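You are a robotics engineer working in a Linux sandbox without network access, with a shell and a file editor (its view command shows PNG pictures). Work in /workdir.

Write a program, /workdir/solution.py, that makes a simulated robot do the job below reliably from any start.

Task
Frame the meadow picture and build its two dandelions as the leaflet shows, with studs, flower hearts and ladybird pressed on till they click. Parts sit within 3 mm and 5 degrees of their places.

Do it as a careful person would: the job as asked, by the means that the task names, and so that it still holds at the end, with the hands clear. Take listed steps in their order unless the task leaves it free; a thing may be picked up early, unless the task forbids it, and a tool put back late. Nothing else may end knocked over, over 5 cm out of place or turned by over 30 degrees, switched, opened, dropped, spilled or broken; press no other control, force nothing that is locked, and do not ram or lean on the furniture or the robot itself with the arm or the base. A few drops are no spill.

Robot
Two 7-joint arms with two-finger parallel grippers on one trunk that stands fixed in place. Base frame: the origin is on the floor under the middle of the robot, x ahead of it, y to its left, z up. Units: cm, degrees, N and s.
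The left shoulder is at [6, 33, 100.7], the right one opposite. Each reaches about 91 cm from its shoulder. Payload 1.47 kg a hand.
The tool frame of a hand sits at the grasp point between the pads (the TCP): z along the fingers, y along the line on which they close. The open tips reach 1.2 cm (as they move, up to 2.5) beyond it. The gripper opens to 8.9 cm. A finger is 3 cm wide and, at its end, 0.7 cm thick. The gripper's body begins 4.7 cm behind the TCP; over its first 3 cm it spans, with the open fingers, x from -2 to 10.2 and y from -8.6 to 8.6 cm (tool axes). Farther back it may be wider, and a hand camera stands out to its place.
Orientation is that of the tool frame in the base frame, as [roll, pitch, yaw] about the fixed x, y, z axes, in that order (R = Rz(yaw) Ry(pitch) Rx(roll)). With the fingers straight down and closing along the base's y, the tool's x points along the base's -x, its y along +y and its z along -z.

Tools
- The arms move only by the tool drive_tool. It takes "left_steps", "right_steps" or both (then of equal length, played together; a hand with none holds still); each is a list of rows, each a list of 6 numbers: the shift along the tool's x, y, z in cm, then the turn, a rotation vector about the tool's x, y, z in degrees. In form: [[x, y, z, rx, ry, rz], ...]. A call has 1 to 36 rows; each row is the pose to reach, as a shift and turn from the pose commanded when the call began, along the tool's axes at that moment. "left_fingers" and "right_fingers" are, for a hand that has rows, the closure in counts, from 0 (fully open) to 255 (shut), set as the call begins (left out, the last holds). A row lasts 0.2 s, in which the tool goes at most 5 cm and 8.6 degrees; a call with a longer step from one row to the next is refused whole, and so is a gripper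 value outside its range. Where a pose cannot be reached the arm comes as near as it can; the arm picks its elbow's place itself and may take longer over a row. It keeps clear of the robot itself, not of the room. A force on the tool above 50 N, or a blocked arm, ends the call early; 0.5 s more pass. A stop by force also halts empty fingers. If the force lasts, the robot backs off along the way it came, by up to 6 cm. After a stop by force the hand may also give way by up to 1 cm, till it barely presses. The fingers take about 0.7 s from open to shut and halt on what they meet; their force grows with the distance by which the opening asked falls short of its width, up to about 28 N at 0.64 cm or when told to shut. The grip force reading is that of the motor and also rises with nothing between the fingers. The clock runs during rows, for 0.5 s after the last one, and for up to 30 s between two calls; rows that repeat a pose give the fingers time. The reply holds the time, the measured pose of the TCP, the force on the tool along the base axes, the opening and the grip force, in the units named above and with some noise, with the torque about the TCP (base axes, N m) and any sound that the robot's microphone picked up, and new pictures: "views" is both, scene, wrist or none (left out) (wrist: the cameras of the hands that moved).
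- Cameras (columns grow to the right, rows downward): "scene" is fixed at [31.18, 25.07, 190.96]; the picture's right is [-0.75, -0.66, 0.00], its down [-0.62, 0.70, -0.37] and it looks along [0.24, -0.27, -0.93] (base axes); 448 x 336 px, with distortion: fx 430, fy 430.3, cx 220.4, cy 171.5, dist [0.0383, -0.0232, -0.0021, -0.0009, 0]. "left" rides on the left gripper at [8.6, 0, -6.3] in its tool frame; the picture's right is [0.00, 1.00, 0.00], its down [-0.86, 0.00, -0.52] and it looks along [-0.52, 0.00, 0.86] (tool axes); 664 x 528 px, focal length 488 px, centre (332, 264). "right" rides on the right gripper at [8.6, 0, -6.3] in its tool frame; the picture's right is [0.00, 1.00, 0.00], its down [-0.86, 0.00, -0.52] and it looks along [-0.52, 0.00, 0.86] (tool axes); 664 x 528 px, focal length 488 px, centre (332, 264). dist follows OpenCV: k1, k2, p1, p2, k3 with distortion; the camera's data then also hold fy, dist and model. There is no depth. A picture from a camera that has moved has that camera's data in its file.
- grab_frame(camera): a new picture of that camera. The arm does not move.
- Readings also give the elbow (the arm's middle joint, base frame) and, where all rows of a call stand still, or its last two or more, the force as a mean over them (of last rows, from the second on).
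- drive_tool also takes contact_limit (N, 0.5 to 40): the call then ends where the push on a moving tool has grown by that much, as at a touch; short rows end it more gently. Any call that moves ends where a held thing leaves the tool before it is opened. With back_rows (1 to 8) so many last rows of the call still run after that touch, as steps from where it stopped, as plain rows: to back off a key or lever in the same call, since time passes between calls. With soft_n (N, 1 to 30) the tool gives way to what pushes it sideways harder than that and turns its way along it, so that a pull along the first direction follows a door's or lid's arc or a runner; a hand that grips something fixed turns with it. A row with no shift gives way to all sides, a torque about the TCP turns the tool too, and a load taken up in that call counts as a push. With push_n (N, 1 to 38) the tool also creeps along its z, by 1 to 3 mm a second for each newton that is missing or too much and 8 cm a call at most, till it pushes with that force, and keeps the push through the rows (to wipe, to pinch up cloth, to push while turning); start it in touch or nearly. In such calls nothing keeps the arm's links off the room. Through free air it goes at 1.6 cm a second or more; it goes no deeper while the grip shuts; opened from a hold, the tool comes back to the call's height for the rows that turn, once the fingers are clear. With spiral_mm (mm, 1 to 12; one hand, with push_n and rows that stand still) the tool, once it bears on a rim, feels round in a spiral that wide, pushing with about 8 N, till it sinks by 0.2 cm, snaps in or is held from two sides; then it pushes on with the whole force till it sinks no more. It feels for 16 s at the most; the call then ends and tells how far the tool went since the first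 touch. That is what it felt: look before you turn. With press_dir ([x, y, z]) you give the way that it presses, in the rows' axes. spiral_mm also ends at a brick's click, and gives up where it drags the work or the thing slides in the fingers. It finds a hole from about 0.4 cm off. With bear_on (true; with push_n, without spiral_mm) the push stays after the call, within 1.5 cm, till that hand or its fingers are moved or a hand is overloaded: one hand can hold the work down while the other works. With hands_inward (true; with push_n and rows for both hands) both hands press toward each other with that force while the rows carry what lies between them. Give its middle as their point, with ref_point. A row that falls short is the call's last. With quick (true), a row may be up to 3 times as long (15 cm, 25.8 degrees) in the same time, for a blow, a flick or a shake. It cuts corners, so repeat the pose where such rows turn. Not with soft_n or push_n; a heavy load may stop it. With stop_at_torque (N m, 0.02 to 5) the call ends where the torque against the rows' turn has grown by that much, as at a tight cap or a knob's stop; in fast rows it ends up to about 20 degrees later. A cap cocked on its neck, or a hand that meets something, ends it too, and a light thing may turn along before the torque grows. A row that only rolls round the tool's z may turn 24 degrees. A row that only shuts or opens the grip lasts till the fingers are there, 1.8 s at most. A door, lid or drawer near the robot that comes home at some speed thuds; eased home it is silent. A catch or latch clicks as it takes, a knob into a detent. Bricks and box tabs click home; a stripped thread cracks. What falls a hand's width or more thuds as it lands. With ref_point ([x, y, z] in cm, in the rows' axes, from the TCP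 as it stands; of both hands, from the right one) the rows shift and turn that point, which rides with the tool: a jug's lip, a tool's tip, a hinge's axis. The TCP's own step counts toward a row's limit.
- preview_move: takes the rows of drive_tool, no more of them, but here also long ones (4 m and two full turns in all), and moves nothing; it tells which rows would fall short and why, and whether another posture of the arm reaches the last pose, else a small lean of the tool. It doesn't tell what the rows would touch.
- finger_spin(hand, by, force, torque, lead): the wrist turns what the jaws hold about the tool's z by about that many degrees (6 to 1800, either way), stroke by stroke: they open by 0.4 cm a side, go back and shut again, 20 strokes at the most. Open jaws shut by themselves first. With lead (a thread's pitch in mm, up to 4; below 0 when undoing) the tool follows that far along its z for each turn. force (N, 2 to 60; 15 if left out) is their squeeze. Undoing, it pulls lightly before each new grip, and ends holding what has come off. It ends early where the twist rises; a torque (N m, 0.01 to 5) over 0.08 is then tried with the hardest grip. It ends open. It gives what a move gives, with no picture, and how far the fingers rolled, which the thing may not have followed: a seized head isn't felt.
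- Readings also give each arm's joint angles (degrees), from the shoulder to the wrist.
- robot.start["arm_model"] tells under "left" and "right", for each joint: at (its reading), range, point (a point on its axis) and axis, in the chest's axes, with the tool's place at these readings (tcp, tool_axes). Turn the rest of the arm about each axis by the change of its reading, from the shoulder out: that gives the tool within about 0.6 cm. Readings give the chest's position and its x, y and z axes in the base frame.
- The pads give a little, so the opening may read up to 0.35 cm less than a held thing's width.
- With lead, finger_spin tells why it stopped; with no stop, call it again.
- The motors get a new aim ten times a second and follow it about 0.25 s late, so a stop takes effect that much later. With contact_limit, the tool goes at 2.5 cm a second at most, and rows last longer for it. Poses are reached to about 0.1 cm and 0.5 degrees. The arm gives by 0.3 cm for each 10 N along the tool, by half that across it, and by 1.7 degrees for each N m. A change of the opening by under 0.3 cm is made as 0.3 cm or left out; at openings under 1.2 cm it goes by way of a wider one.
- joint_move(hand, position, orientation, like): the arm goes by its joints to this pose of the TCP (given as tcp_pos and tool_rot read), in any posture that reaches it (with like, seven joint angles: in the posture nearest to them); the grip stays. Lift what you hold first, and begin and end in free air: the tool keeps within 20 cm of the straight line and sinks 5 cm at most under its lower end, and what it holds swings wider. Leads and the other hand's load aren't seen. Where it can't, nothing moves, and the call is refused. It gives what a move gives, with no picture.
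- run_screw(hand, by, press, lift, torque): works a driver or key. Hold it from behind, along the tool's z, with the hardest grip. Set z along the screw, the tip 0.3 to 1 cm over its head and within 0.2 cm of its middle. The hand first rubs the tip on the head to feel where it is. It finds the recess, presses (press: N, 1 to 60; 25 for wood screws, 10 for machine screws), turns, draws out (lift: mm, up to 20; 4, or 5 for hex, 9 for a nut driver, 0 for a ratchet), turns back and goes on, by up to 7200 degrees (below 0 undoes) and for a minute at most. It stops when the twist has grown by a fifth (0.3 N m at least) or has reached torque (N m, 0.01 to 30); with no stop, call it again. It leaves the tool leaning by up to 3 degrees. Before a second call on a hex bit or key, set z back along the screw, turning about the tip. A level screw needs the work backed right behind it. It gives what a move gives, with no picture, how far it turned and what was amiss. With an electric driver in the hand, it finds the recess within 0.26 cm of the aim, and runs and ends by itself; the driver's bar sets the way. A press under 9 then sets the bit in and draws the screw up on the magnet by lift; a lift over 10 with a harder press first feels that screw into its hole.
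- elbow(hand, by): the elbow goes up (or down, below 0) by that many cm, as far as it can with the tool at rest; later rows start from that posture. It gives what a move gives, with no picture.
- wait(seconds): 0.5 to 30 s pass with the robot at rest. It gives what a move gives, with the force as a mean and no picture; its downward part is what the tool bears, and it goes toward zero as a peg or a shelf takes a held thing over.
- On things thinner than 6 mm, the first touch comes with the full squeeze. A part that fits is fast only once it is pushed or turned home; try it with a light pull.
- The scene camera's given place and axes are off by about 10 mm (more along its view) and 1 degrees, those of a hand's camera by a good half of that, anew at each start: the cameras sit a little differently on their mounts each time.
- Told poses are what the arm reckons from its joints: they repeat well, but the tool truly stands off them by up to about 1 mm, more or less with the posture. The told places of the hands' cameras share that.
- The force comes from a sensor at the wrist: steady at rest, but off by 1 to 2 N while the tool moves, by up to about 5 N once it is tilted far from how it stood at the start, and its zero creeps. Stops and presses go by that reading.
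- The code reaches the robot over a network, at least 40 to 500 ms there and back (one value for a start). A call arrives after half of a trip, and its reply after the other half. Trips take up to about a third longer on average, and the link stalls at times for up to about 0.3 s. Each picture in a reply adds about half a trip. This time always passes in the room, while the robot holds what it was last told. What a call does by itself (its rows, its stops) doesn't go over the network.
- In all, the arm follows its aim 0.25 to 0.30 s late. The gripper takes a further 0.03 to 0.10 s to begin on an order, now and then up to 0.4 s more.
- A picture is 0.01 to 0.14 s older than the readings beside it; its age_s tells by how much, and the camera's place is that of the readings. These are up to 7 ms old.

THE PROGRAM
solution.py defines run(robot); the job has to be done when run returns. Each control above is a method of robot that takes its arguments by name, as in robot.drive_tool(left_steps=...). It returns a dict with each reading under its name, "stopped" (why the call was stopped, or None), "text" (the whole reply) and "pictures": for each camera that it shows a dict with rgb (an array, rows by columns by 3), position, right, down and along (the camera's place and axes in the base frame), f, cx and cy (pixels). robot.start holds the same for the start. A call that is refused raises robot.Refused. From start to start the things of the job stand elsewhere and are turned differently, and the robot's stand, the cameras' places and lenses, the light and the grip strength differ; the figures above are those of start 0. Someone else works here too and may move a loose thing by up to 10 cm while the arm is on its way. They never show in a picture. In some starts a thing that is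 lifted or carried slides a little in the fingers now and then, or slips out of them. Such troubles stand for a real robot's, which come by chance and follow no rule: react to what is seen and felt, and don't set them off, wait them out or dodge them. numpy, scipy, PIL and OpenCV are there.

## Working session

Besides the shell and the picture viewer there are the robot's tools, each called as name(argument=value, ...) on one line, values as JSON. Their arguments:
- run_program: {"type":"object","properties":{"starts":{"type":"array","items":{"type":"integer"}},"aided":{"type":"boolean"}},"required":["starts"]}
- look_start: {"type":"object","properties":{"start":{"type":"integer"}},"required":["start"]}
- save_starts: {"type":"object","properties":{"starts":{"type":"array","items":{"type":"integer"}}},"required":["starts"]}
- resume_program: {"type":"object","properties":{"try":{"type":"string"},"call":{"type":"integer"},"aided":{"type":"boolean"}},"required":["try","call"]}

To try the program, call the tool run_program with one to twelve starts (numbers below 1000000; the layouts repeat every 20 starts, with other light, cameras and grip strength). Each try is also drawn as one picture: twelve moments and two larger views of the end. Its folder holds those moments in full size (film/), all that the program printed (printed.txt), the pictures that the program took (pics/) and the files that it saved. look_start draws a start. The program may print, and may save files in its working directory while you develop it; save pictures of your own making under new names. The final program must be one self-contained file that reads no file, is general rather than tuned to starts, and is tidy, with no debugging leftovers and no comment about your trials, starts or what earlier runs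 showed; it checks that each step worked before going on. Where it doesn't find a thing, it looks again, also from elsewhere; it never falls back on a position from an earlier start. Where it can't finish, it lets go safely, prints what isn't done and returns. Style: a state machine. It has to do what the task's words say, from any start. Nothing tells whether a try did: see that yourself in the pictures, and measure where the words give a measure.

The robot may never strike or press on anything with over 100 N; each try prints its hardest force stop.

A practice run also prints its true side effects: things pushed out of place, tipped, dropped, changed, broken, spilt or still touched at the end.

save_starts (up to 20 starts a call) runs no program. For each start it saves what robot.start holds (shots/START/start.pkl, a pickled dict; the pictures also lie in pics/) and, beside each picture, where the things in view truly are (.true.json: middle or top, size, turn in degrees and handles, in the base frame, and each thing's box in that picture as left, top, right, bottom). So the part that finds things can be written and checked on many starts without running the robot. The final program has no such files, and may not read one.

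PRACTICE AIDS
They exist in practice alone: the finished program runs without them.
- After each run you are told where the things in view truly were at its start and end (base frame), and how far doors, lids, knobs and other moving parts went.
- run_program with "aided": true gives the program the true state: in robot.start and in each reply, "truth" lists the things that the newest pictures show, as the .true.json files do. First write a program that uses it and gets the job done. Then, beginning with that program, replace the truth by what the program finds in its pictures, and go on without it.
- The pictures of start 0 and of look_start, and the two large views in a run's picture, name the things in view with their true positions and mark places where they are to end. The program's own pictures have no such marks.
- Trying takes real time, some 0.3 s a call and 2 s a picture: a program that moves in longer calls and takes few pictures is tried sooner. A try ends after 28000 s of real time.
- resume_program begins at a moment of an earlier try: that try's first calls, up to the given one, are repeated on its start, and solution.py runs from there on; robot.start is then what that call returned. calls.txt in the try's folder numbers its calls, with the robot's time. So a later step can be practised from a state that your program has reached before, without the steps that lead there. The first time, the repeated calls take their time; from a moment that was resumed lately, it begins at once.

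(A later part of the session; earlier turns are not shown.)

```bash
cd /workdir; ls; ls src dev runs | head -150; wc -l src/*.py
```

```text
__pycache__
dev
pics
runs
shots
solution.py
src
src_old1
src_old2
src_old3
src_old4
src_old5
src_old6
start0
v
dev:
b1.py
base.py
core0.py
crop.py
drop.py
drops.py
ed.py
fe.py
fitgeo.py
fneg.py
fs
fs.py
fv.py
geo.pkl
geo.py
held.py
jm.py
lay.py
ld.py
lib.py
m.py
mk.sh
mkset.py
model_run.py
mp.py
res.sh
resume_part.py
run_dev.py
runs
sh.py
sh1.py
shots
slip.py
slip2.py
survey_run.py
t1.py
t10.py
t11.py
t12.py
t13.py
t14.py
t15.py
t16.py
t17.py
t18.py
t19.py
t2.py
t20.py
t21.py
t22.py
t23.py
t24.py
t25.py
t3.py
t30.py
t31.py
t32.py
t33.py
t34.py
t35.py
t36.py
t37.py
t38.py
t39.py
t4.py
t40.py
t41.py
t42.py
t43.py
t44.py
t45.py
t5.py
t6.py
t7.py
t8.py
t9.py
touch.py
tri.py
turn.py
v
x1.py

runs:
002_start0
003_start0
004_start0
005_start0
006_start0
007_start0
008_start0
009_start0
009_start12
009_start2
010_start0
010_start3
011_start0
011_start12
011_start2
012_start12
013_start12
014_start0
015_start0
016_start0
017_start0
018_start0
019_start0
020_start0
021_start0
021_start1
021_start3
022_start0
022_start1
022_start2
022_start4
022_start5
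022_start6
023_start0
023_start10
023_start11
023_start12
023_start13
023_start14
023_start15
023_start2
023_start3
023_start7
023_start8
023_start9
024_start14
025_start10
025_start12
025_start15
025_start16
025_start17
025_start18
025_start19
025_start3
026_start12
027_start14
028_start15
029_start15
030_start14
031_start14
032_start14
033_start0
033_start10
033_start12
033_start16
033_start17
   167 src/a_geometry.py
   145 src/b_kit.py
   391 src/c_view.py
   258 src/d_hand.py
   289 src/e_scene.py
   167 src/e_z_fallen.py
   308 src/f_plan.py
   615 src/g_job.py
     4 src/h_dev.py
  2344 total
```

```bash
cd /workdir; cat src/a_geometry.py src/b_kit.py src/c_view.py
```

```text
"""Frame the meadow picture and build its two dandelions (units: cm, degrees, N).

Each hand calibrates its camera on the picture board and maps the table. Then every
part is found, picked, measured in the fingers together with its peg, set on and checked.
"""
from bisect import insort
from collections import Counter
from contextlib import suppress
from copy import copy
from dataclasses import dataclass, field, replace
from enum import Enum, auto
from functools import cache, cached_property
from itertools import islice, product, takewhile

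import cv2
import numpy as np
from numpy.linalg import inv, norm
from scipy.ndimage import gaussian_filter1d
from scipy.spatial import ConvexHull
from scipy.spatial.transform import Rotation


# ---------------------------------------------------------------- geometry

X, Y, Z = np.eye(3)
FINGERS_DOWN = np.diag([-1.0, 1.0, -1.0, 1.0])


def frame(place=(0, 0, 0), turn=(0, 0, 0)):
    """A pose from a place and a rotation vector."""
    pose = np.eye(4)
    pose[:3, :3] = Rotation.from_rotvec(turn, degrees=True).as_matrix()
    pose[:3, 3] = place
    return pose


def flat(place, yaw=0.0):
    return frame(place, Z * yaw)


def apply(pose, points):
    return np.asarray(points, float) @ pose[:3, :3].T + pose[:3, 3]


def at(pose):
    return pose[:3, 3]


def shifted(pose, by):
    return frame(by) @ pose


def placed(pose, place):
    return shifted(pose, np.asarray(place) - at(pose))


def turn_of(pose):
    return Rotation.from_matrix(pose[:3, :3]).as_rotvec(degrees=True)


def bearing(vector):
    return np.degrees(np.arctan2(vector[1], vector[0]))


def wrap(angle, period=360.0):
    return (angle + period / 2) % period - period / 2


def lean_of(pose):
    """The shortest turn that takes the vertical to the pose's z axis."""
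    axis = np.cross(Z, pose[:3, 2])
    angle = np.degrees(np.arctan2(norm(axis), pose[2, 2]))
    return angle * (axis / norm(axis) if norm(axis) > 1e-9 else Y)


def yaw_of(pose):
    return bearing((frame(turn=-lean_of(pose)) @ pose)[:2, 0])


def tool_pose(place, yaw, lean=(0, 0, 0)):
    """Fingers down, the camera looking toward yaw; then the whole hand leant."""
    return frame(place, lean) @ flat((0, 0, 0), yaw) @ FINGERS_DOWN


def circle(radius, z, middle=(0, 0), corners=32):
    angle = np.linspace(0, 2 * np.pi, corners + 1)
    return np.c_[middle[0] + radius * np.cos(angle), middle[1] + radius * np.sin(angle),
                 np.full(corners + 1, z)]


class Solid:
    """A convex body that knows its outline and what it hides."""

    def __init__(self, points):
        self.points = points = np.asarray(points, float)
        hull = ConvexHull(points)
        self.planes = np.unique(hull.equations.round(4), axis=0)
        self.middle = (points.min(0) + points.max(0)) / 2
        self.radius = norm(points - self.middle, axis=1).max()
        face, corner = np.divmod(np.arange(hull.simplices.size), 3)
        other = hull.neighbors[face, corner]
        bend = np.sum(hull.equations[face, :3] * hull.equations[other, :3], axis=1)
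        keep = (face < other) & (bend < 1 - 1e-6)
        face, corner, other = face[keep], corner[keep], other[keep]
        self.ends = np.stack([points[hull.simplices[face, (corner + k) % 3]] for k in (1, 2)], 1)
        self.faces = np.stack([hull.equations[face], hull.equations[other]], 1)
        self.sharp = bend[keep] < 0.1

    def edges(self, eye):
        front = self.faces @ np.r_[eye, 1] > 0
        return self.ends[(front[:, 0] != front[:, 1]) | (self.sharp & front[:, 0])]

    def hides(self, points, eye, grow):
        ray = eye - points
        ray /= norm(ray, axis=1)[:, None]
        near = norm(np.cross(self.middle - points, ray), axis=1) < self.radius + 2 * abs(grow)
        height = points[near] @ self.planes[:, :3].T + self.planes[:, 3] - grow
        rate = ray[near] @ self.planes[:, :3].T + 1e-12
        enters = np.where(rate < 0, -height / rate, -np.inf).max(1, initial=0.05)
        leaves = np.where(rate > 0, -height / rate, np.inf).min(1, initial=np.inf)
        near[near] = enters < leaves
        return near


def box(x, y, z):
    return Solid(list(product(x, y, z)))


def turned(profile, middle=(0, 0), corners=32):
    return Solid(np.vstack([circle(r, z, middle, corners)[:-1] for r, z in profile]))


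def lattice(ranges, step):
    axes = [np.linspace(a, b, int(np.ceil(abs(b - a) / step)) + 1) for a, b in ranges]
    return np.array(list(product(*axes)))


@dataclass
class Shape:
    """What a thing looks like."""
    solids: list = field(default_factory=list)    # bodies with a clean outline
    marks: list = field(default_factory=list)     # loops on them, anticlockwise from outside
    ragged: list = field(default_factory=list)    # bodies that only hide
    blanks: list = field(default_factory=list)    # points at which it shows no edge

    def __add__(self, other):
        return Shape(self.solids + other.solids, self.marks + other.marks,
                     self.ragged + other.ragged)

    def moved(self, pose):
        return Shape([Solid(apply(pose, s.points)) for s in self.solids],
                     [apply(pose, mark) for mark in self.marks],
                     [Solid(apply(pose, s.points)) for s in self.ragged])

    @cached_property
    def points(self):
        return np.vstack([solid.points for solid in self.solids + self.ragged])

    def edges(self, eye):
        found = [solid.edges(eye) for solid in self.solids]
        found += [np.stack([m[:-1], m[1:]], 1) for m in self.marks
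                  if np.cross(m[1] - m[0], m[2] - m[1]) @ (eye - m[0]) > 0]
        return np.vstack(found) if found else np.zeros((0, 2, 3))

    def cover(self, pose, grow=-0.01):
        return [(solid, pose, grow) for solid in self.solids + self.ragged]



# ---------------------------------------------------------------- the kit

SLAB_TOP, PANEL_TOP, LAYER, PEG_STUB = 1.2, 1.7, 0.9, 0.85
FRAME_TOP = SLAB_TOP + 2 * LAYER
CORNERS = [(-8.7, -11.7), (8.7, -11.7), (-8.7, 11.7), (8.7, 11.7)]
LEFT_FLOWER, RIGHT_FLOWER, LADYBIRD_PEG = (2.2, 5.2), (3.0, -3.0), (-3.6, -7.0)


def peg(middle, foot, seat):
    top = seat + PEG_STUB
    return turned([(0.29, foot), (0.29, top - 0.13), (0.2, top)], middle, 16)


PEGS = Shape([peg(LADYBIRD_PEG, PANEL_TOP, PANEL_TOP)]
             + [peg(m, SLAB_TOP, FRAME_TOP) for m in CORNERS]
             + [peg(m, PANEL_TOP, PANEL_TOP + 3 * LAYER) for m in (LEFT_FLOWER, RIGHT_FLOWER)])
BOARD = Shape([box((-9.97, 9.97), (-12.97, 12.97), (0, SLAB_TOP)),
               box((-7.18, 7.18), (-10.18, 10.18), (SLAB_TOP, PANEL_TOP))] + PEGS.solids)


@dataclass(eq=False)
class Kind:
    """A kind of part. Its origin is the middle of its underside, its x along its length."""
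    name: str
    shape: Shape
    skin: np.ndarray     # points on its upper side
    tint: tuple          # its colour against the table's, as View.tints gives it
    width: float
    height: float
    length: float
    period: int          # the turn after which it is alike again; 0 if it is round
    clicks: bool = False
    holes: tuple = ((0, 0, 0),)    # where the pegs go in

    @property
    def is_rail(self):
        return self.length > self.width

    @property
    def middle(self):
        return Z * self.height / 2

    @cached_property
    def filling(self):
        """Points throughout the part; for a rail, throughout the box round it."""
        corners = self.shape.points
        points = lattice(zip(corners.min(0) + 0.2, corners.max(0) - 0.2), 1.1 if self.is_rail else self.width / 7)
        planes = Solid(corners).planes
        return points[(points @ planes[:, :3].T + planes[:, 3]).max(1) < -0.05]

    def likeness(self, tints):
        spread = (0.22, 0.27, 0.5) if self.is_rail else (0.08 + 0.15 * abs(self.tint[0]), 0.22, 0.4)
        return np.exp(-0.5 * np.sum(((tints - self.tint) / spread) ** 2, axis=-1))

    def alike(self, pose):
        """The poses that the part can't be told from."""
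        return [pose @ flat((0, 0, 0), turn) for turn in np.arange(0, 360, self.period or 15)]


def rail(name, length, tongue):
    hole, top = length / 2 - 1.3, 2 * LAYER
    body = hole - 1.37
    solids = [box((-body, body), (-1.29, 1.29), (0, top))]
    solids += [box((s * body, s * length / 2), (-1.29, 1.29), tongue) for s in (1, -1)]
    marks = [circle(0.405, z, (s * hole, 0))[::way] for s in (1, -1) for z, way in zip(tongue, (-1, 1))]
    skin = lattice([(-hole + 1.5, hole - 1.5), (-0.7, 0.7), (top, top)], 1.4)
    return Kind(name, Shape(solids, marks), skin, (0.6, 0.6, -0.6), 2.6, top, length, 180,
                holes=((hole, 0, tongue[0]), (-hole, 0, tongue[0])))


def ring(name, width, tint):
    body = turned([(width / 2, 0), (width / 2, 0.55), (0.8, LAYER)])
    skin = np.vstack([circle(share * width, 0.75, corners=20) for share in (0.26, 0.36)])
    shape = Shape([], [circle(0.368, LAYER)], [body], list(circle(0.75, LAYER, corners=16)))
    return Kind(name, shape, skin, tint, width, LAYER, width, 0)


def cap(name, width, wall, height, tint, period=0):
    arc = np.radians(np.arange(0, 90, 14.5))
    dome = zip(width / 2 * np.cos(arc), wall + (height - wall) * np.sin(arc))
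    body = turned([(width / 2 - 0.08, 0), (width / 2, 0.08), *dome])
    skin = np.vstack([circle(share * width, wall, corners=20) for share in (0.15, 0.32)])
    shape = Shape([body], [circle(0.37, 0)[::-1]])
    return Kind(name, shape, skin, tint, width, height, width, period, clicks=True)


LONG_RAIL = rail("long rail", 26, (0, LAYER))
SHORT_RAIL = rail("short rail", 20, (LAYER, 2 * LAYER))
CALYX = ring("calyx", 5.5, (-0.11, 0.27, -0.25))
YELLOW_RING = ring("yellow wide ring", 4.7, (0.35, 0.19, 0.2))
WHITE_RING = ring("white wide ring", 4.7, (0.23, 0.98, 0.3))
ORANGE_RING = ring("orange small ring", 3.3, (0.57, 0.27, 0.0))
GREY_RING = ring("grey small ring", 3.3, (0.22, 0.98, 0.0))
STUD = cap("stud", 1.9, 0.92, 1.406, (0.5, 0.19, -0.15))
YELLOW_HEART = cap("yellow heart", 2.0, 1.03, 1.48, (0.35, 0.15, 0.2))
BROWN_HEART = cap("brown heart", 2.0, 1.03, 1.485, (0.55, 0.47, -0.72))
LADYBIRD = cap("ladybird", 2.2, 1.0, 1.7, (1.75, 0.58, -1.25), 360)
LADYBIRD.shape.ragged.append(turned([(0.45, 0.05), (0.45, 0.85)], (1.0, 0), 12))


@dataclass(eq=False)
class Step:
    """A part's seat on the board, as the leaflet shows it."""
    kind: Kind
    seat: np.ndarray
    where: str

    def __str__(self):
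        return f"{self.kind.name} ({self.where})"

    @cached_property
    def pegs(self):
        return Shape([min(PEGS.solids, key=lambda solid: norm(solid.middle[:2] - hole[:2]))
                      for hole in apply(self.seat, self.kind.holes)])

    @property
    def depth(self):
        """How far the part sinks from the peg's tip to its seat."""
        return self.pegs.points[:, 2].max() - apply(self.seat, self.kind.holes[0])[2]

    @cached_property
    def shape(self):
        return self.kind.shape.moved(self.seat)


def flower_steps(layer, left, right):
    z = PANEL_TOP + layer * LAYER
    return [Step(left, flat((*LEFT_FLOWER, z)), "left flower"),
            Step(right, flat((*RIGHT_FLOWER, z)), "right flower")]


LEAFLET = ([Step(LONG_RAIL, flat((-8.7, 0, SLAB_TOP), 90), "near side"),
            Step(LONG_RAIL, flat((8.7, 0, SLAB_TOP), 90), "far side"),
            Step(SHORT_RAIL, flat((0, -11.7, SLAB_TOP)), "right side"),
            Step(SHORT_RAIL, flat((0, 11.7, SLAB_TOP)), "left side")]
           + [Step(STUD, flat((*corner, FRAME_TOP)), where + " corner") for corner, where
              in zip(CORNERS, ("near right", "far right", "near left", "far left"))]
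           + flower_steps(0, CALYX, CALYX)
           + flower_steps(1, YELLOW_RING, WHITE_RING)
           + flower_steps(2, ORANGE_RING, GREY_RING)
           + flower_steps(3, YELLOW_HEART, BROWN_HEART)
           + [Step(LADYBIRD, flat((*LADYBIRD_PEG, PANEL_TOP), -90), "meadow")])
KINDS = list(dict.fromkeys(step.kind for step in LEAFLET))

# ---------------------------------------------------------------- pictures

class View:
    """A hand camera's picture, with the poses of camera and tool."""

    def __init__(self, hand, picture):
        self.hand, self.width = hand, hand.width
        self.rgb = np.asarray(picture["rgb"], np.uint8)
        self.size = np.array(self.rgb.shape[1::-1])
        self.focal, self.centre = picture["f"], np.array([picture["cx"], picture["cy"]])
        self.tool = placed(camera_pose(picture) @ inv(hand.mount), at(hand.pose))
        self.told = self.tool @ hand.mount

    @property
    def pose(self):
        return self.told @ self.hand.camera_error

    def project(self, points):
        seen = apply(inv(self.pose), points)
        return seen[..., :2] / np.maximum(seen[..., 2:], 0.1) * self.focal + self.centre

    def inside(self, pixels, border=4):
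        return ((pixels > border) & (pixels < self.size - 1 - border)).all(-1)

    @cached_property
    def smooth(self):
        return cv2.GaussianBlur(self.rgb.astype(np.float32), None, 1.0)

    @cached_property
    def tints(self):
        """The colours against those of the table nearby."""
        logs = np.log(self.smooth + 8)
        base = np.log(self.hand.table_colour + 8)
        for _ in range(2):
            bare = is_bare(tint(logs - base))
            base = np.median(logs[bare], axis=0) if bare.any() else base
        sums = np.dstack([logs * bare[..., None], bare]).astype(np.float32)[::4, ::4]
        sums = cv2.GaussianBlur(sums, None, 12) + 0.02 * np.r_[base, 1] * (bare.mean() + 0.01)
        sums = cv2.resize(sums, tuple(self.size))
        return tint(logs - sums[..., :3] / sums[..., 3:])

    def share(self, test, points, cover):
        """The mean of a test of the tints at the shown ones of these points; NaN if few are."""
        pixels = self.project(points[self.shows(points, cover)])
        return test(sample(self.tints, pixels[None])).mean() if len(pixels) > 3 else np.nan

    def fingers(self):
        return finger_shape(self.width).cover(self.tool, 0.12 + self.hand.doubt)

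    def shows(self, points, cover):
        """Which points are in the picture and behind neither the fingers nor the cover."""
        seen = self.inside(self.project(points))
        for solid, pose, grow in self.fingers() + cover:
            back = inv(pose)
            seen[seen] = ~solid.hides(apply(back, points[seen]), apply(back, at(self.pose)), grow)
        return seen

    def mask(self, cover, margin):
        """The pixels that the cover takes up, and a margin of pixels round them."""
        mask = np.zeros(self.rgb.shape[:2], np.uint8)
        for solid, pose, _ in cover:
            outline = self.project(apply(pose, solid.points)).clip(-5000, 5000)
            cv2.fillConvexPoly(mask, cv2.convexHull(outline.astype(np.int32)), 1)
        return cv2.dilate(mask, np.ones((3, 3)), iterations=int(margin)) > 0

    def contour(self, shape, pose, cover, count=500):
        """Points on the visible edges of a shape, and the edges' normals in the picture."""
< truncated lines 381-415 >
...et along each normal to the likeliest edge, and whether there is one."""
        if not len(pixels):
            return np.zeros(0), np.zeros(0, bool)
        offsets = np.arange(-reach - 3, reach + 3.01, 0.5)
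        line = pixels[:, None] + offsets[:, None] * normals[:, None]
        aside = (normals[:, ::-1] * (1, -1))[:, None]
        profile = np.mean([sample(self.rgb, line + k * aside) for k in (-1.5, 0, 1.5)], axis=0)
        slope = 2 * gaussian_filter1d(profile, 1.8, axis=1, order=1)
        strength = norm(slope / (profile.mean(1, keepdims=True) + 14), axis=2)
        before, here, after = strength[:, 5:-7], strength[:, 6:-6], strength[:, 7:-5]
        peak = (here >= before) & (here > after) & (here > 0.025)
        best = (peak * np.sqrt(here) * np.exp(-(offsets[6:-6] / reach) ** 2)).argmax(1)
        before, here, after, peak = (a[np.arange(len(best)), best]
                                     for a in (before, here, after, peak))
        between = 0.25 * (before - after) / np.minimum(before - 2 * here + after, -1e-9)
        return np.where(peak, offsets[6:-6][best] + between, 0), peak


def sample(image, pixels):
    return cv2.remap(image.astype(np.float32), pixels.astype(np.float32), None, cv2.INTER_LINEAR,
                     borderMode=cv2.BORDER_REPLICATE)


def tint(logs):
    """Redness, blueness and lightness from the logarithm of a ratio of colours."""
    red, green, blue = np.moveaxis(logs, -1, 0)
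    return np.stack([red - green, np.exp(blue - green), green], -1)


def is_bare(tints):
    """Where the tints are those of the table, lit or in shadow."""
    red, blue, light = np.moveaxis(tints, -1, 0)
    dark = np.clip(-light, 0, 1)
    return ((red > -0.3) & (red < 0.1 + 0.08 * dark) & (light > -1.3)
            & (blue > 0.85 - 0.35 * dark) & (blue < 1.3))


def camera_pose(picture):
    axes = np.c_[picture["right"], picture["down"], picture["along"]]
    return frame(picture["position"], Rotation.from_matrix(axes).as_rotvec(degrees=True))


def freedoms(shifts=(), turns=(), pivot=(0, 0, 0)):
    """Twists, each as long as the doubt along it."""
    return np.array([np.r_[s, 0, 0, 0] for s in shifts]
                    + [np.r_[np.cross(pivot, np.radians(t)), t] for t in turns])


def twisted(pose, twist, origin):
    return frame(origin + twist[:3], twist[3:]) @ frame(-origin) @ pose


def search(view, shape, pose, free, cover):
    """Coarse fit: the pose within the freedoms whose contour lies best on the picture's edges."""
    points, normals = view.contour(shape, pose, cover)
    if len(points) < 8:
        return pose
    every = len(points) // 300 + 1
    blanks = apply(pose, np.reshape(shape.blanks, (-1, 3)))
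    points = np.vstack([points[::every], blanks])
    nu, nv = np.vstack([normals[::every], np.zeros((len(blanks), 2))]).T
    edge = np.hypot(nu, nv) > 0
    weights = np.where(edge, 1 / edge.sum(), -0.7 / max(len(blanks), 1))
    pixels, flow = view.project(points), view.flow(points, free, at(pose))
    chance = np.random.default_rng(0)
    parents = np.zeros((1, len(free)))
    for spread, blur, count in ((1.1, 3, 2500), (0.35, 3, 1200), (0.15, 1.5, 1200), (0.05, 1.5, 600)):
        trials = np.vstack([parents, parents[chance.integers(len(parents), size=count)]
                            + spread * chance.normal(size=(count, len(free)))])
        u, v = np.moveaxis(np.rint(pixels + np.tensordot(trials, flow, 1)).astype(int)
                           .clip(0, view.size - 1), -1, 0)
        uu, uv, vv = np.moveaxis(view.edge_fields[blur][v, u], -1, 0)
        across = np.maximum(uu * nu * nu + 2 * uv * nu * nv + vv * nv * nv, 0)
        along = np.sqrt(np.maximum(uu + vv - across, 0))
        strength = np.where(edge, np.maximum(np.sqrt(across) - along, 0), along)
        score = strength / (strength + 0.08) @ weights - 0.004 * (trials ** 2).sum(1)
        parents = trials[np.argsort(-score)[:12]]
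    return twisted(pose, parents[0] @ free, at(pose))


def edge_rows(view, shape, pose, cover, reach):
    """The contour's points, normals, offsets to the picture's edges and robust weights."""
    points, normals = view.contour(shape, pose, cover)
    offsets, found = view.nearest_edges(view.project(points), normals, reach)
    return points, normals, offsets, found / (1 + (2.5 * offsets / reach) ** 2) ** 2


def refine(views, shape, pose, free, cover, reaches=(5, 3, 2, 2), expected=None):
    """Fine fit. Gives the pose and the share of its contour that lies on edges."""
    expected = pose if expected is None else expected
    origin = at(expected)
    change = pose @ inv(expected)
    amounts = np.r_[apply(change, origin) - origin, turn_of(change)] @ np.linalg.pinv(free)
    for reach in reaches:
        rows = []
        for view in views:
            points, normals, offsets, weights = edge_rows(view, shape, pose, cover, reach)
            rows.append((np.sum(view.flow(points, free, at(pose)) * normals, axis=2), offsets, weights))
        rates, offsets, weights = (np.hstack(column) for column in zip(*rows))
        if len(offsets) < 8:
            return pose, 0.0
        weights = weights * 32 / np.sqrt(len(offsets)) / reach ** 2
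        amounts += np.linalg.solve(rates * weights @ rates.T + np.eye(len(free)),
                                   rates @ (weights * offsets) - amounts)
        pose = twisted(expected, amounts @ free, origin)
    return pose, float(np.mean((weights > 0) & (np.abs(offsets) < 1.3)))


def fit(view, shape, pose, free, cover, reaches=(5, 3, 2, 2)):
    return refine([view], shape, search(view, shape, pose, free, cover), free, cover, reaches, pose)


def fit_camera(hand, views, board, table_known):
    """Fits the hand camera's mounting and the board's pose to all views at once."""
    ways = freedoms([X, Y, Z * (0.001 if table_known else 3)], [Z])
    doubt = np.array([0.6, 0.6, 1.3, 0.7, 0.7, 0.7])
    loose = freedoms([X * 0.9, Y * 0.9, Z * 0.9], [Z * 0.7])
    matches = [refine([v], BOARD, search(v, BOARD, board, loose, []), freedoms(np.eye(3), np.eye(3)),
                      [], (6, 4, 3, 2)) for v in views]
    good = [(v, inv(v.pose) @ pose) for v, (pose, support) in zip(views, matches) if support > 0.55]
    sights = []
    for view, seen in good:
        pose = view.pose @ seen
        points, normals, offsets, weights = edge_rows(view, BOARD, pose, [], 2)
        sights.append((view, apply(inv(pose), points), normals,
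                       np.sum(view.project(points) * normals, axis=1) + offsets, weights))
    for _ in range(6):
        error = np.r_[at(hand.camera_error), turn_of(hand.camera_error)]
        stiffness = np.r_[1 / doubt ** 2, np.ones(4)]
        matrix, vector = np.diag(stiffness), -stiffness * np.r_[error, np.zeros(4)]
        for view, points, normals, lines, weights in sights:
            points = apply(board, points)
            axes = view.pose[:3, :3].T
            flow = np.vstack([-view.flow(points, freedoms(axes, axes), at(view.pose)),
                              view.flow(points, ways, at(board))])
            rates = np.sum(flow * normals, axis=2)
            matrix += rates * weights @ rates.T
            vector += rates @ (weights * (lines - np.sum(view.project(points) * normals, axis=1)))
        step = np.linalg.solve(matrix, vector)
        hand.camera_error = hand.camera_error @ frame(step[:3], step[3:6])
        board = twisted(board, step[6:] @ ways, at(board))
    misses = [np.average(np.abs(lines - np.sum(view.project(apply(board, points)) * normals, 1)),
                         weights=weights) for view, points, normals, lines, weights in sights]
    log("cal", misses, at(board), yaw_of(board), at(hand.camera_error))
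    if len(misses) < len(views) - 1 or max(misses) > 1.2:
        raise Trouble("the pictures of the board don't agree")
    return board


def ladybird_facing(view, pose):
    """The ladybird's pose, turned so that its seam, spots and head lie as in the picture."""
    arc, angle = np.radians(np.arange(5, 80, 6))[:, None], np.radians(np.arange(360))
    x, y = 1.1 * np.cos(arc) * np.cos(angle), 1.1 * np.cos(arc) * np.sin(angle)
    z = np.broadcast_to(1 + 0.7 * np.sin(arc), x.shape)
    spots = np.minimum(np.hypot(abs(x) - 0.36, abs(y) - 0.5), np.hypot(x, abs(y) - 0.97) + (z < 1.1))
    black = (spots < 0.17) | (abs(y) < 0.045)
    points = apply(pose, np.dstack([x, y, z]))
    normals = np.dstack([x, y, (z - 1) * (1.1 / 0.7) ** 2]) @ pose[:3, :3].T
    rays = at(view.pose) - points
    facing = np.sum(normals * rays, axis=2) / norm(normals, axis=2) / norm(rays, axis=2)
    seen = (facing > 0.3) & view.shows(points.reshape(-1, 3), []).reshape(x.shape)
    if seen.sum() < 100:
        return pose
    red = sample(view.rgb[..., 0], view.project(points))
    dark = np.clip(1 - red / (np.median(red[seen]) + 1), 0, 1)
    weights = seen * facing * np.cos(arc) * (dark - 0.35)
    pose = pose @ flat((0, 0, 0), max(range(-90, 90),
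                                      key=lambda k: np.sum(weights * np.roll(black, k, axis=1))))
    eye = apply(inv(pose), at(view.pose))
    if abs(eye[0]) < abs(eye[1]):
        return pose
    near_end = lattice([(1.1 * np.sign(eye[0]),) * 2, (-0.25, 0.25), (0.5, 0.7)], 0.1)
    end, body = (np.median(sample(view.tints[..., 0], view.project(p[None])))
                 for p in (apply(pose, near_end), points[seen]))
    return pose if (end < 0.55 * body) == (eye[0] > 0) else pose @ flat((0, 0, 0), 180)


def held_pose(view, kind, grip):
    """The held part's pose, which may have slid or pivoted between the pads; or None."""
    expected, side = view.tool @ grip, view.tool[:3, 1]
    ray = at(view.tool) - at(view.pose)
    ray, across = ray / norm(ray), np.cross(ray, side) / norm(ray)
    if kind.is_rail:
        length, up = expected[:3, 0], np.cross(expected[:3, 0], side)
        free = freedoms([length * 0.3, side * 0.15, up * 0.15], [side * 3, up * 0.4, length * 0.5],
                        at(view.tool) - at(expected))
    else:
        free = freedoms([across * 0.3, side * 0.06, ray * 0.01], [side / 2])
    pose, support = fit(view, kind.shape, expected, free, [])
    slid = kind.clicks and abs(across @ (at(pose) - at(expected))) > 0.17
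    if slid or support < 0.8:
        free = np.vstack([free, freedoms([ray * 0.1])]) if slid else free
        pose, support = fit(view, kind.shape, pose, free, [])
    log("grip", support, at(inv(view.tool) @ pose) - at(grip), turn_of(inv(view.tool @ grip) @ pose))
    if support < 0.6:
        return None
    if kind.is_rail:
        return refine([view], Shape(marks=kind.shape.marks), pose, freedoms([length * 0.05]), [], (3, 2))[0]
    return ladybird_facing(view, pose) if kind is LADYBIRD else pose


# ---------------------------------------------------------------- maps

class Grid:
    """The table's plane as an array: rows along x, columns along y."""
    CORNER, SPAN = np.array([14.0, -85.0]), (100, 160)

    def __init__(self, per_cm):
        self.per_cm = per_cm
        self.shape = tuple(int(s * per_cm) for s in self.SPAN)
        self.xy = self.place(np.moveaxis(np.indices(self.shape), 0, -1))

    def place(self, cells):
        return self.CORNER + np.asarray(cells) / self.per_cm

    def cells(self, points):
        cells = np.rint((np.asarray(points)[..., :2] - self.CORNER) * self.per_cm).astype(int)
        return cells.clip(0, np.array(self.shape) - 1)

    def read(self, array, points):
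        cells = self.cells(points)
        return array[cells[..., 0], cells[..., 1]]

    def stamp(self, points, margin=0.0):
        """The cells under the points' convex hull, or within the margin of it."""
        mask = np.zeros(self.shape, np.uint8)
        outline = cv2.convexHull(np.ascontiguousarray(self.cells(points)[:, ::-1], np.int32))
        cv2.polylines(mask, [outline], True, 1, max(1, round(2 * margin * self.per_cm)))
        return cv2.fillConvexPoly(mask, outline, 1) > 0

    def within(self, radius, place):
        return norm(self.xy - place[:2], axis=2) < radius

    def disc(self, radius, size=0):
        reach = int(np.ceil(max(radius, size) * self.per_cm))
        return np.hypot(*np.indices((2 * reach + 1,) * 2) - reach) <= radius * self.per_cm + 0.1

    def oblong(self, half, yaw, size):
        reach = int(size * self.per_cm)
        x, y = (np.indices((2 * reach + 1,) * 2) - reach) / self.per_cm
        c, s = np.cos(np.radians(yaw)), np.sin(np.radians(yaw))
        return (np.abs(x * c + y * s) <= half[0]) & (np.abs(y * c - x * s) <= half[1])

    def morph(self, array, operation, radius):
        return cv2.morphologyEx(array.astype(np.float32), operation,
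                                self.disc(radius).astype(np.uint8)).astype(array.dtype)

    def from_above(self, view, z, cover=()):
        """The pixel of each cell on the level z, and whether the view shows it."""
        pixels = view.project(np.dstack([self.xy, np.full(self.shape, z)]))
        hidden = view.mask(view.fingers(), 6 + 50 * view.hand.doubt) | view.mask(cover, 2)
        return pixels, view.inside(pixels, 2) & (sample(hidden, pixels) < 0.5)


COARSE, FINE = Grid(2), Grid(4)


def mean_under(values, seen, kernel, least):
    """The mean of the seen values under a kernel, NaN where too little of it is seen."""
    kernel = kernel.astype(np.float32) / kernel.sum()
    total, share = np.moveaxis(cv2.filter2D(np.dstack([values * seen, seen]).astype(np.float32), -1,
                                            kernel, borderType=cv2.BORDER_CONSTANT), -1, 0)
    return np.where(share > least, total / np.maximum(share, least), np.nan)


def spot_board(view, shape, levels, cover):
    """The board's pose by its warm-coloured border, checked on its edges; or None."""
    best = (0.2, None)
    for z in levels:
        pixels, seen = COARSE.from_above(view, z + PANEL_TOP, cover)
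        if seen.sum() < 1000:
            continue
        colours = sample(view.smooth, pixels)
        warmth = (colours[..., 0] - colours[..., 2]) / np.median(colours[seen][:, 1])
        for yaw in range(-30, 31, 5):
            outer, edge, window, core = (COARSE.oblong((10 + d, 13 + d), yaw, 19)
                                         for d in (1.6, 0, -2.7, -4.3))
            score = np.nan_to_num(mean_under(warmth, seen, edge & ~window, 0.7) - np.maximum(
                mean_under(warmth, seen, outer & ~edge, 0.5),
                mean_under(warmth, seen, window & ~core, 0.7)))
            cell = np.unravel_index(score.argmax(), score.shape)
            if score[cell] > best[0]:
                best = (score[cell], flat(np.r_[COARSE.place(cell), z], yaw))
    if best[1] is None:
        return None
    free = freedoms([X * 0.6, Y * 0.6, (at(best[1]) - at(view.pose)) * 0.05], [Z * 2.5])
    pose = fit(view, shape, best[1], free, cover)[0]
    pose, support = refine([view], shape, pose, np.vstack([free, freedoms(turns=[X, Y])]), cover)
    return flat(at(pose), yaw_of(pose)) if support > 0.6 else None
```

```bash
cd /workdir; sed -n 60,105p src/c_view.py; cat src/d_hand.py
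```

```text
        """The pixels that the cover takes up, and a margin of pixels round them."""
        mask = np.zeros(self.rgb.shape[:2], np.uint8)
        for solid, pose, _ in cover:
            outline = self.project(apply(pose, solid.points)).clip(-5000, 5000)
            cv2.fillConvexPoly(mask, cv2.convexHull(outline.astype(np.int32)), 1)
        return cv2.dilate(mask, np.ones((3, 3)), iterations=int(margin)) > 0

    def contour(self, shape, pose, cover, count=500):
        """Points on the visible edges of a shape, and the edges' normals in the picture."""
        ends = apply(pose, shape.edges(apply(inv(pose), at(self.pose))))
        ends = ends[(apply(inv(self.pose), ends)[..., 2] > 1).any(1)]
        along = np.diff(self.project(ends), axis=1)[:, 0]
        length = np.clip(norm(along, axis=1), 1e-6, 1200)
        run = np.r_[0, np.cumsum(length)]
        spacing = np.clip(run[-1] / count, 1.5, 6)
        stops = np.arange(spacing / 2, run[-1], spacing)
        edge = np.searchsorted(run, stops) - 1
        share = ((stops - run[edge]) / length[edge])[:, None]
        points = ends[edge, 0] * (1 - share) + ends[edge, 1] * share
        step = ends[edge, 1] - ends[edge, 0]
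        along = self.project(points + 1e-3 * step) - self.project(points)
        normals = along[:, ::-1] * (-1, 1) / (norm(along, axis=1)[:, None] + 1e-12)
        seen = self.shows(points, shape.cover(pose) + cover)
        return points[seen], normals[seen]

    def flow(self, points, twists, origin):
        """How the points' pixels move for one unit of each twist (shift, turn) about origin."""
        spin = np.radians(twists[:, 3:])
        moves = twists[:, None, :3] + np.cross(spin[:, None], points - origin)
        return (self.project(points + 1e-3 * moves) - self.project(points)) * 1e3

    @cached_property
    def edge_fields(self):
        """Structure tensors of the colour gradient against the local brightness, by blur."""
        fields = {}
        for blur in (3, 1.5):
            image = cv2.GaussianBlur(self.rgb.astype(np.float32), None, blur)
            level = cv2.GaussianBlur(image, None, 4) + 14
            dv, du = [g * blur / level for g in np.gradient(image, axis=(0, 1))]
            fields[blur] = np.stack([du * du, du * dv, dv * dv], -1).sum(2)
        return fields

    def nearest_edges(self, pixels, normals, reach):
        """The offset along each normal to the likeliest edge, and whether there is one."""
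        if not len(pixels):
            return np.zeros(0), np.zeros(0, bool)

# ---------------------------------------------------------------- hands

FULL_OPENING, SQUEEZE, HAND_LENGTH, WRIST_OFFSET = 8.9, 1.0, 24.65, 7.6
UPPER_ARM, FOREARM, ARM_LENGTH = 29.8, 35.1, 63.6
MOST_ROWS = 36
ELBOW_HOUSING = lattice([(-4, 4), (-13.5, 13.5), (0, 0)], 30)


class Trouble(Exception):
    """A step did not go as it should."""


class Stopped(Trouble):
    """The robot ended a move early."""


class BoardMoved(Trouble):
    """The board has to be found anew."""


def steep(pose):
    return bool(pose[2, 2] > -0.58)


def tip_reach(width):
    """How far the fingertips stand beyond the TCP at this opening."""
    return np.sqrt(5.5 ** 2 - (width / 2 - 0.893) ** 2) - 3.004


def finger_boxes(width):
    """Pad, bracket and knuckle of both fingers as ranges along the tool's x, y and z."""
    tip = tip_reach(width)
    sizes = ((1.5, 0, 0.72, 0, 4.0), (0.95, 0.72, 1.45, 0.65, 4.0), (1.6, 0, 4.2, 3.8, 8.0))
    return [((-x, x), (side * (width / 2 + y0), side * (width / 2 + y1)), (tip - z1, tip - z0))
            for x, y0, y1, z0, z1 in sizes for side in (1, -1)]


@cache
def finger_shape(width):
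    return Shape([box(*ranges) for ranges in finger_boxes(width)])


@cache
def hand_points(width):
    """Points all over the fingers, the gripper's body, the wrist and the camera."""
    fingers = [lattice(ranges, step) for ranges, step
               in zip(finger_boxes(width), (0.55, 0.55, 0.8, 0.8, 1.5, 1.5))]
    bulk = [lattice(ranges, 2.5) for ranges in (((-2, 2), (-6.5, 6.5), (-8, -5.5)),
                                                ((-3.8, 3.8), (-6.5, 6.5), (-17, -8)),
                                                ((-5, 5), (-5, 5), (-30, -17)),
                                                ((7, 11.3), (-1.5, 1.5), (-9.5, -5.3)))]
    return np.vstack(fingers + bulk)


class Hand:
    """One arm with its gripper and camera."""

    def __init__(self, robot, name):
        self.robot, self.name = robot, name
        self.side = 1 if name == "left" else -1
        self.model = robot.start["arm_model"][name]
        self.chest = np.array(robot.start["chest position"])
        self.shoulder = self.chest + self.model["point"][0]
        self.read(robot.start)
        self.aim = self.pose
        self.mount = inv(self.pose) @ camera_pose(robot.start["pictures"][name])
        self.parking = self.upright((44, 32 * self.side, 120), self.mirrored(90))
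        self.clicked = False
        self.forget_camera()

    def forget_camera(self):
        self.camera_error, self.doubt = np.eye(4), 0.5
        self.table = self.table_colour = None

    def read(self, reply):
        turn = Rotation.from_euler("xyz", reply[self.name + "_tool_rot"], degrees=True)
        self.pose = frame(reply[self.name + "_tcp_pos"], turn.as_rotvec(degrees=True))
        self.width = reply[self.name + "_width"]
        self.force = np.array(reply[self.name + "_ft_force"])
        self.joints = np.array(reply[self.name + "_joint angles"])

    def outward(self, place):
        return bearing(np.asarray(place)[:2] - self.shoulder[:2])

    def wind(self, pose):
        """The hand's yaw from the outward direction; the last joint can't pass 0 or 360."""
        return (yaw_of(pose @ FINGERS_DOWN) - self.outward(at(pose))) % 360

    def mirrored(self, wind):
        """This hand's counterpart of a wind of the right hand."""
        return wind if self.side < 0 else 360 - wind

    def holds(self, part):
        return abs(self.width - part.span + 0.03) < (0.7 if part.fallen else 0.33)

    def wrist(self, pose):
        """The line from the shoulder to the wrist."""
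        arm = at(pose) - HAND_LENGTH * pose[:3, 2] - self.shoulder
        across = arm - (arm @ pose[:3, 2]) * pose[:3, 2]
        return arm - WRIST_OFFSET * across / norm(across)

    def spare(self, pose):
        """By how many cm the pose is within reach; negative if it is not."""
        if not 16 <= self.wind(pose) <= 344:
            return -100.0
        stretch = norm(self.wrist(pose))
        least = 20 + 25 * (1 + pose[2, 2])
        return min(ARM_LENGTH - stretch, stretch - least, self.side * at(pose)[1] + 22)

    def leans_well(self, pose):
        """Leaning fingers have to point outward, and steep ones aside, to keep the wrist high."""
        aside = abs(wrap(bearing(pose[:3, 2]) - self.outward(at(pose))))
        return 42 < aside < 95 if steep(pose) else aside < 55 or pose[2, 2] < -0.95

    def first_in_reach(self, *poses):
        return next((pose for pose in poses if self.spare(pose) > 0), poses[-1])

    def body(self, pose, width):
        """Points all over the hand at this pose, and round the elbow's housing."""
        wrist = self.wrist(pose)
        span = norm(wrist)
        bend = (UPPER_ARM ** 2 + span ** 2 - FOREARM ** 2) / (2 * UPPER_ARM * span)
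        rise = np.arcsin(wrist[2] / span) + np.arccos(np.clip(bend, -1, 1))
        elbow = UPPER_ARM * np.array([np.cos(rise), 0, np.sin(rise)])
        housing = apply(flat(self.shoulder, bearing(wrist)), elbow + ELBOW_HOUSING)
        return np.vstack([apply(pose, hand_points(round(width, 1))), housing])

    def upright(self, place, wind=180):
        return tool_pose(place, self.outward(place) + wind)

    def kinematics(self, joints):
        """The tool's pose at these joint angles, and its rates of change with them."""
        model, pose, screws = self.model, frame(self.chest), []
        for point, axis, angle in zip(model["point"], model["axis"], joints - model["at"]):
            screws.append((apply(pose, point), pose[:3, :3] @ axis))
            pose = pose @ frame(point, np.multiply(axis, angle)) @ frame(np.negative(point))
        axes = Rotation.from_matrix(np.transpose(model["tool_axes"]))
        pose = pose @ frame(model["tcp"], axes.as_rotvec(degrees=True))
        return pose, np.array([np.r_[np.radians(np.cross(axis, at(pose) - point)), axis]
                               for point, axis in screws]).T

    def posture(self, pose):
        """Joint angles for the pose with the elbow up, neither swung in nor out."""
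        joints = np.array([-self.side * self.outward(at(pose)), 15, 0, 95, 0, 60,
                           self.side * (self.wind(pose) - 180)])
        for _ in range(8):
            reached, rates = self.kinematics(joints)
            rates[:, 2] = 0
            miss = np.r_[at(pose) - at(reached), turn_of(pose @ inv(reached))]
            step = np.linalg.solve(rates.T @ rates + 1e-3 * np.eye(7), rates.T @ miss)
            joints += step / max(1, np.abs(step).max() / 25)
        return wrap(joints)

    def righted(self, pose):
        """The upright pose from which the last joint need not turn on the way to this one."""
        return self.upright(at(pose), 180 + self.side * self.posture(pose)[6].clip(-160, 160))

    def between(self, start, goal, step, turn_step):
        """Poses on the straight way to the goal, turning the way that the last joint can."""
        ends = np.array([np.r_[at(p), self.wind(p) + self.outward(at(p)), lean_of(p @ FINGERS_DOWN)]
                         for p in (start, goal)])
        change = ends[1] - ends[0]
        turn = abs(change[3]) + norm(change[4:])
        count = int(np.ceil(max(norm(change[:3]) / step, turn / turn_step, 1e-3)))
        states = ends[0] + np.outer(np.arange(1, count + 1) / count, change)
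        return [tool_pose(state[:3], state[3], state[4:]) for state in states]

    def jump(self, pose):
        """Goes through free air by the joints, so that the elbow stays up; else straight."""
        angles = Rotation.from_matrix(pose[:3, :3]).as_euler("xyz", degrees=True)
        try:
            reply = self.robot.joint_move(hand=self.name, position=at(pose).tolist(),
                                          orientation=angles.tolist(), like=self.posture(pose).tolist())
        except self.robot.Refused:
            self.move(pose)
            return
        self.read(reply)
        self.aim = self.pose if reply["stopped"] else pose
        if reply["stopped"]:
            raise Stopped(reply["stopped"])

    def swing(self, goal, stride=25):
        """Goes a long way in several jumps."""
        if goal is None:
            raise Trouble("the pose is out of reach")
        for pose in self.between(self.aim, goal, stride, 25 if steep(self.aim) or steep(goal) else 400):
            self.jump(pose)

    def drive(self, poses, opening=None, **options):
        """One call of drive_tool through these poses; gives its reply."""
        steps = [inv(self.aim) @ pose for pose in poses]
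        options[self.name + "_steps"] = [np.r_[at(s), turn_of(s)].round(4).tolist() for s in steps]
        if opening is not None:
            counts = np.clip(round(255 * (1 - opening / FULL_OPENING)), 0, 255)
            options[self.name + "_fingers"] = int(counts)
        reply = self.robot.drive_tool(**options)
        self.read(reply)
        self.clicked |= any(sound in str(reply.get("heard")) for sound in ("snap", "click"))
        stopped = reply["stopped"] or ""
        if "as much as was asked" in stopped:
            way = at(poses[-1]) - at(self.aim)
            self.aim = shifted(self.aim, way * (way @ (at(self.pose) - at(self.aim))) / (way @ way))
        elif stopped or norm(at(self.pose) - at(poses[-1])) > 1.5:
            self.aim = self.pose
            if "spiral_mm" not in options:
                raise Stopped(stopped or "the arm fell short")
        else:
            self.aim = poses[-1]
        return reply

    def move(self, *goals, opening=None):
        """Goes straight from one goal nearby to the next."""
        poses = [self.aim]
        for goal in goals:
            poses += self.between(poses[-1], goal, 2, 6)
        for first in range(1, len(poses), MOST_ROWS):
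            self.drive(poses[first:first + MOST_ROWS], opening)

    def feel(self, goal, limit, step=0.4):
        """Goes straight toward the goal; tells whether it met something on the way."""
        step = max(step, norm(at(goal) - at(self.aim)) / (MOST_ROWS - 2))
        reply = self.drive(self.between(self.aim, goal, step, 4), contact_limit=limit)
        return bool(reply["stopped"])

    def spiral(self):
        """Feels round for the peg on whose tip the held part bears."""
        self.drive([self.aim] * 2, push_n=5, spiral_mm=4, press_dir=(-self.aim[2, :3]).tolist())
        self.aim = self.pose

    def grip(self, opening):
        self.drive([self.aim] * 3, opening)

    def take(self, part, pick):
        """Goes round a part and shuts the fingers on it."""
        self.move(pick @ frame(-2.6 * Z))
        if self.feel(pick, 3, 0.3) and norm(at(self.pose) - at(pick)) > 0.3:
            raise Trouble(f"the fingers met something at the {part.kind.name}")
        self.grip(part.span - SQUEEZE)
        log("width", self.width)
        if not self.holds(part):
            raise Trouble(f"the fingers hold {self.width:.2f} cm, not a {part.kind.name}")

    def look(self):
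        reply = self.drive([self.aim], views="wrist")
        return View(self, reply["pictures"][self.name])

    def viewpoint(self, target, distance, wind):
        """A reachable pose from which the camera looks at the target, or None."""
        outward = self.outward(target)
        axis = flat((0, 0, 0), outward)[:3, 1]
        for lean in range(0, 50, 5):
            pose = tool_pose((0, 0, 0), outward + wind, -lean * axis)
            sight = apply(pose @ self.mount, np.array([0, -0.06, 1]) * distance)
            pose = shifted(pose, target - sight)
            if self.spare(pose) > 0.5:
                return pose
        return None
```

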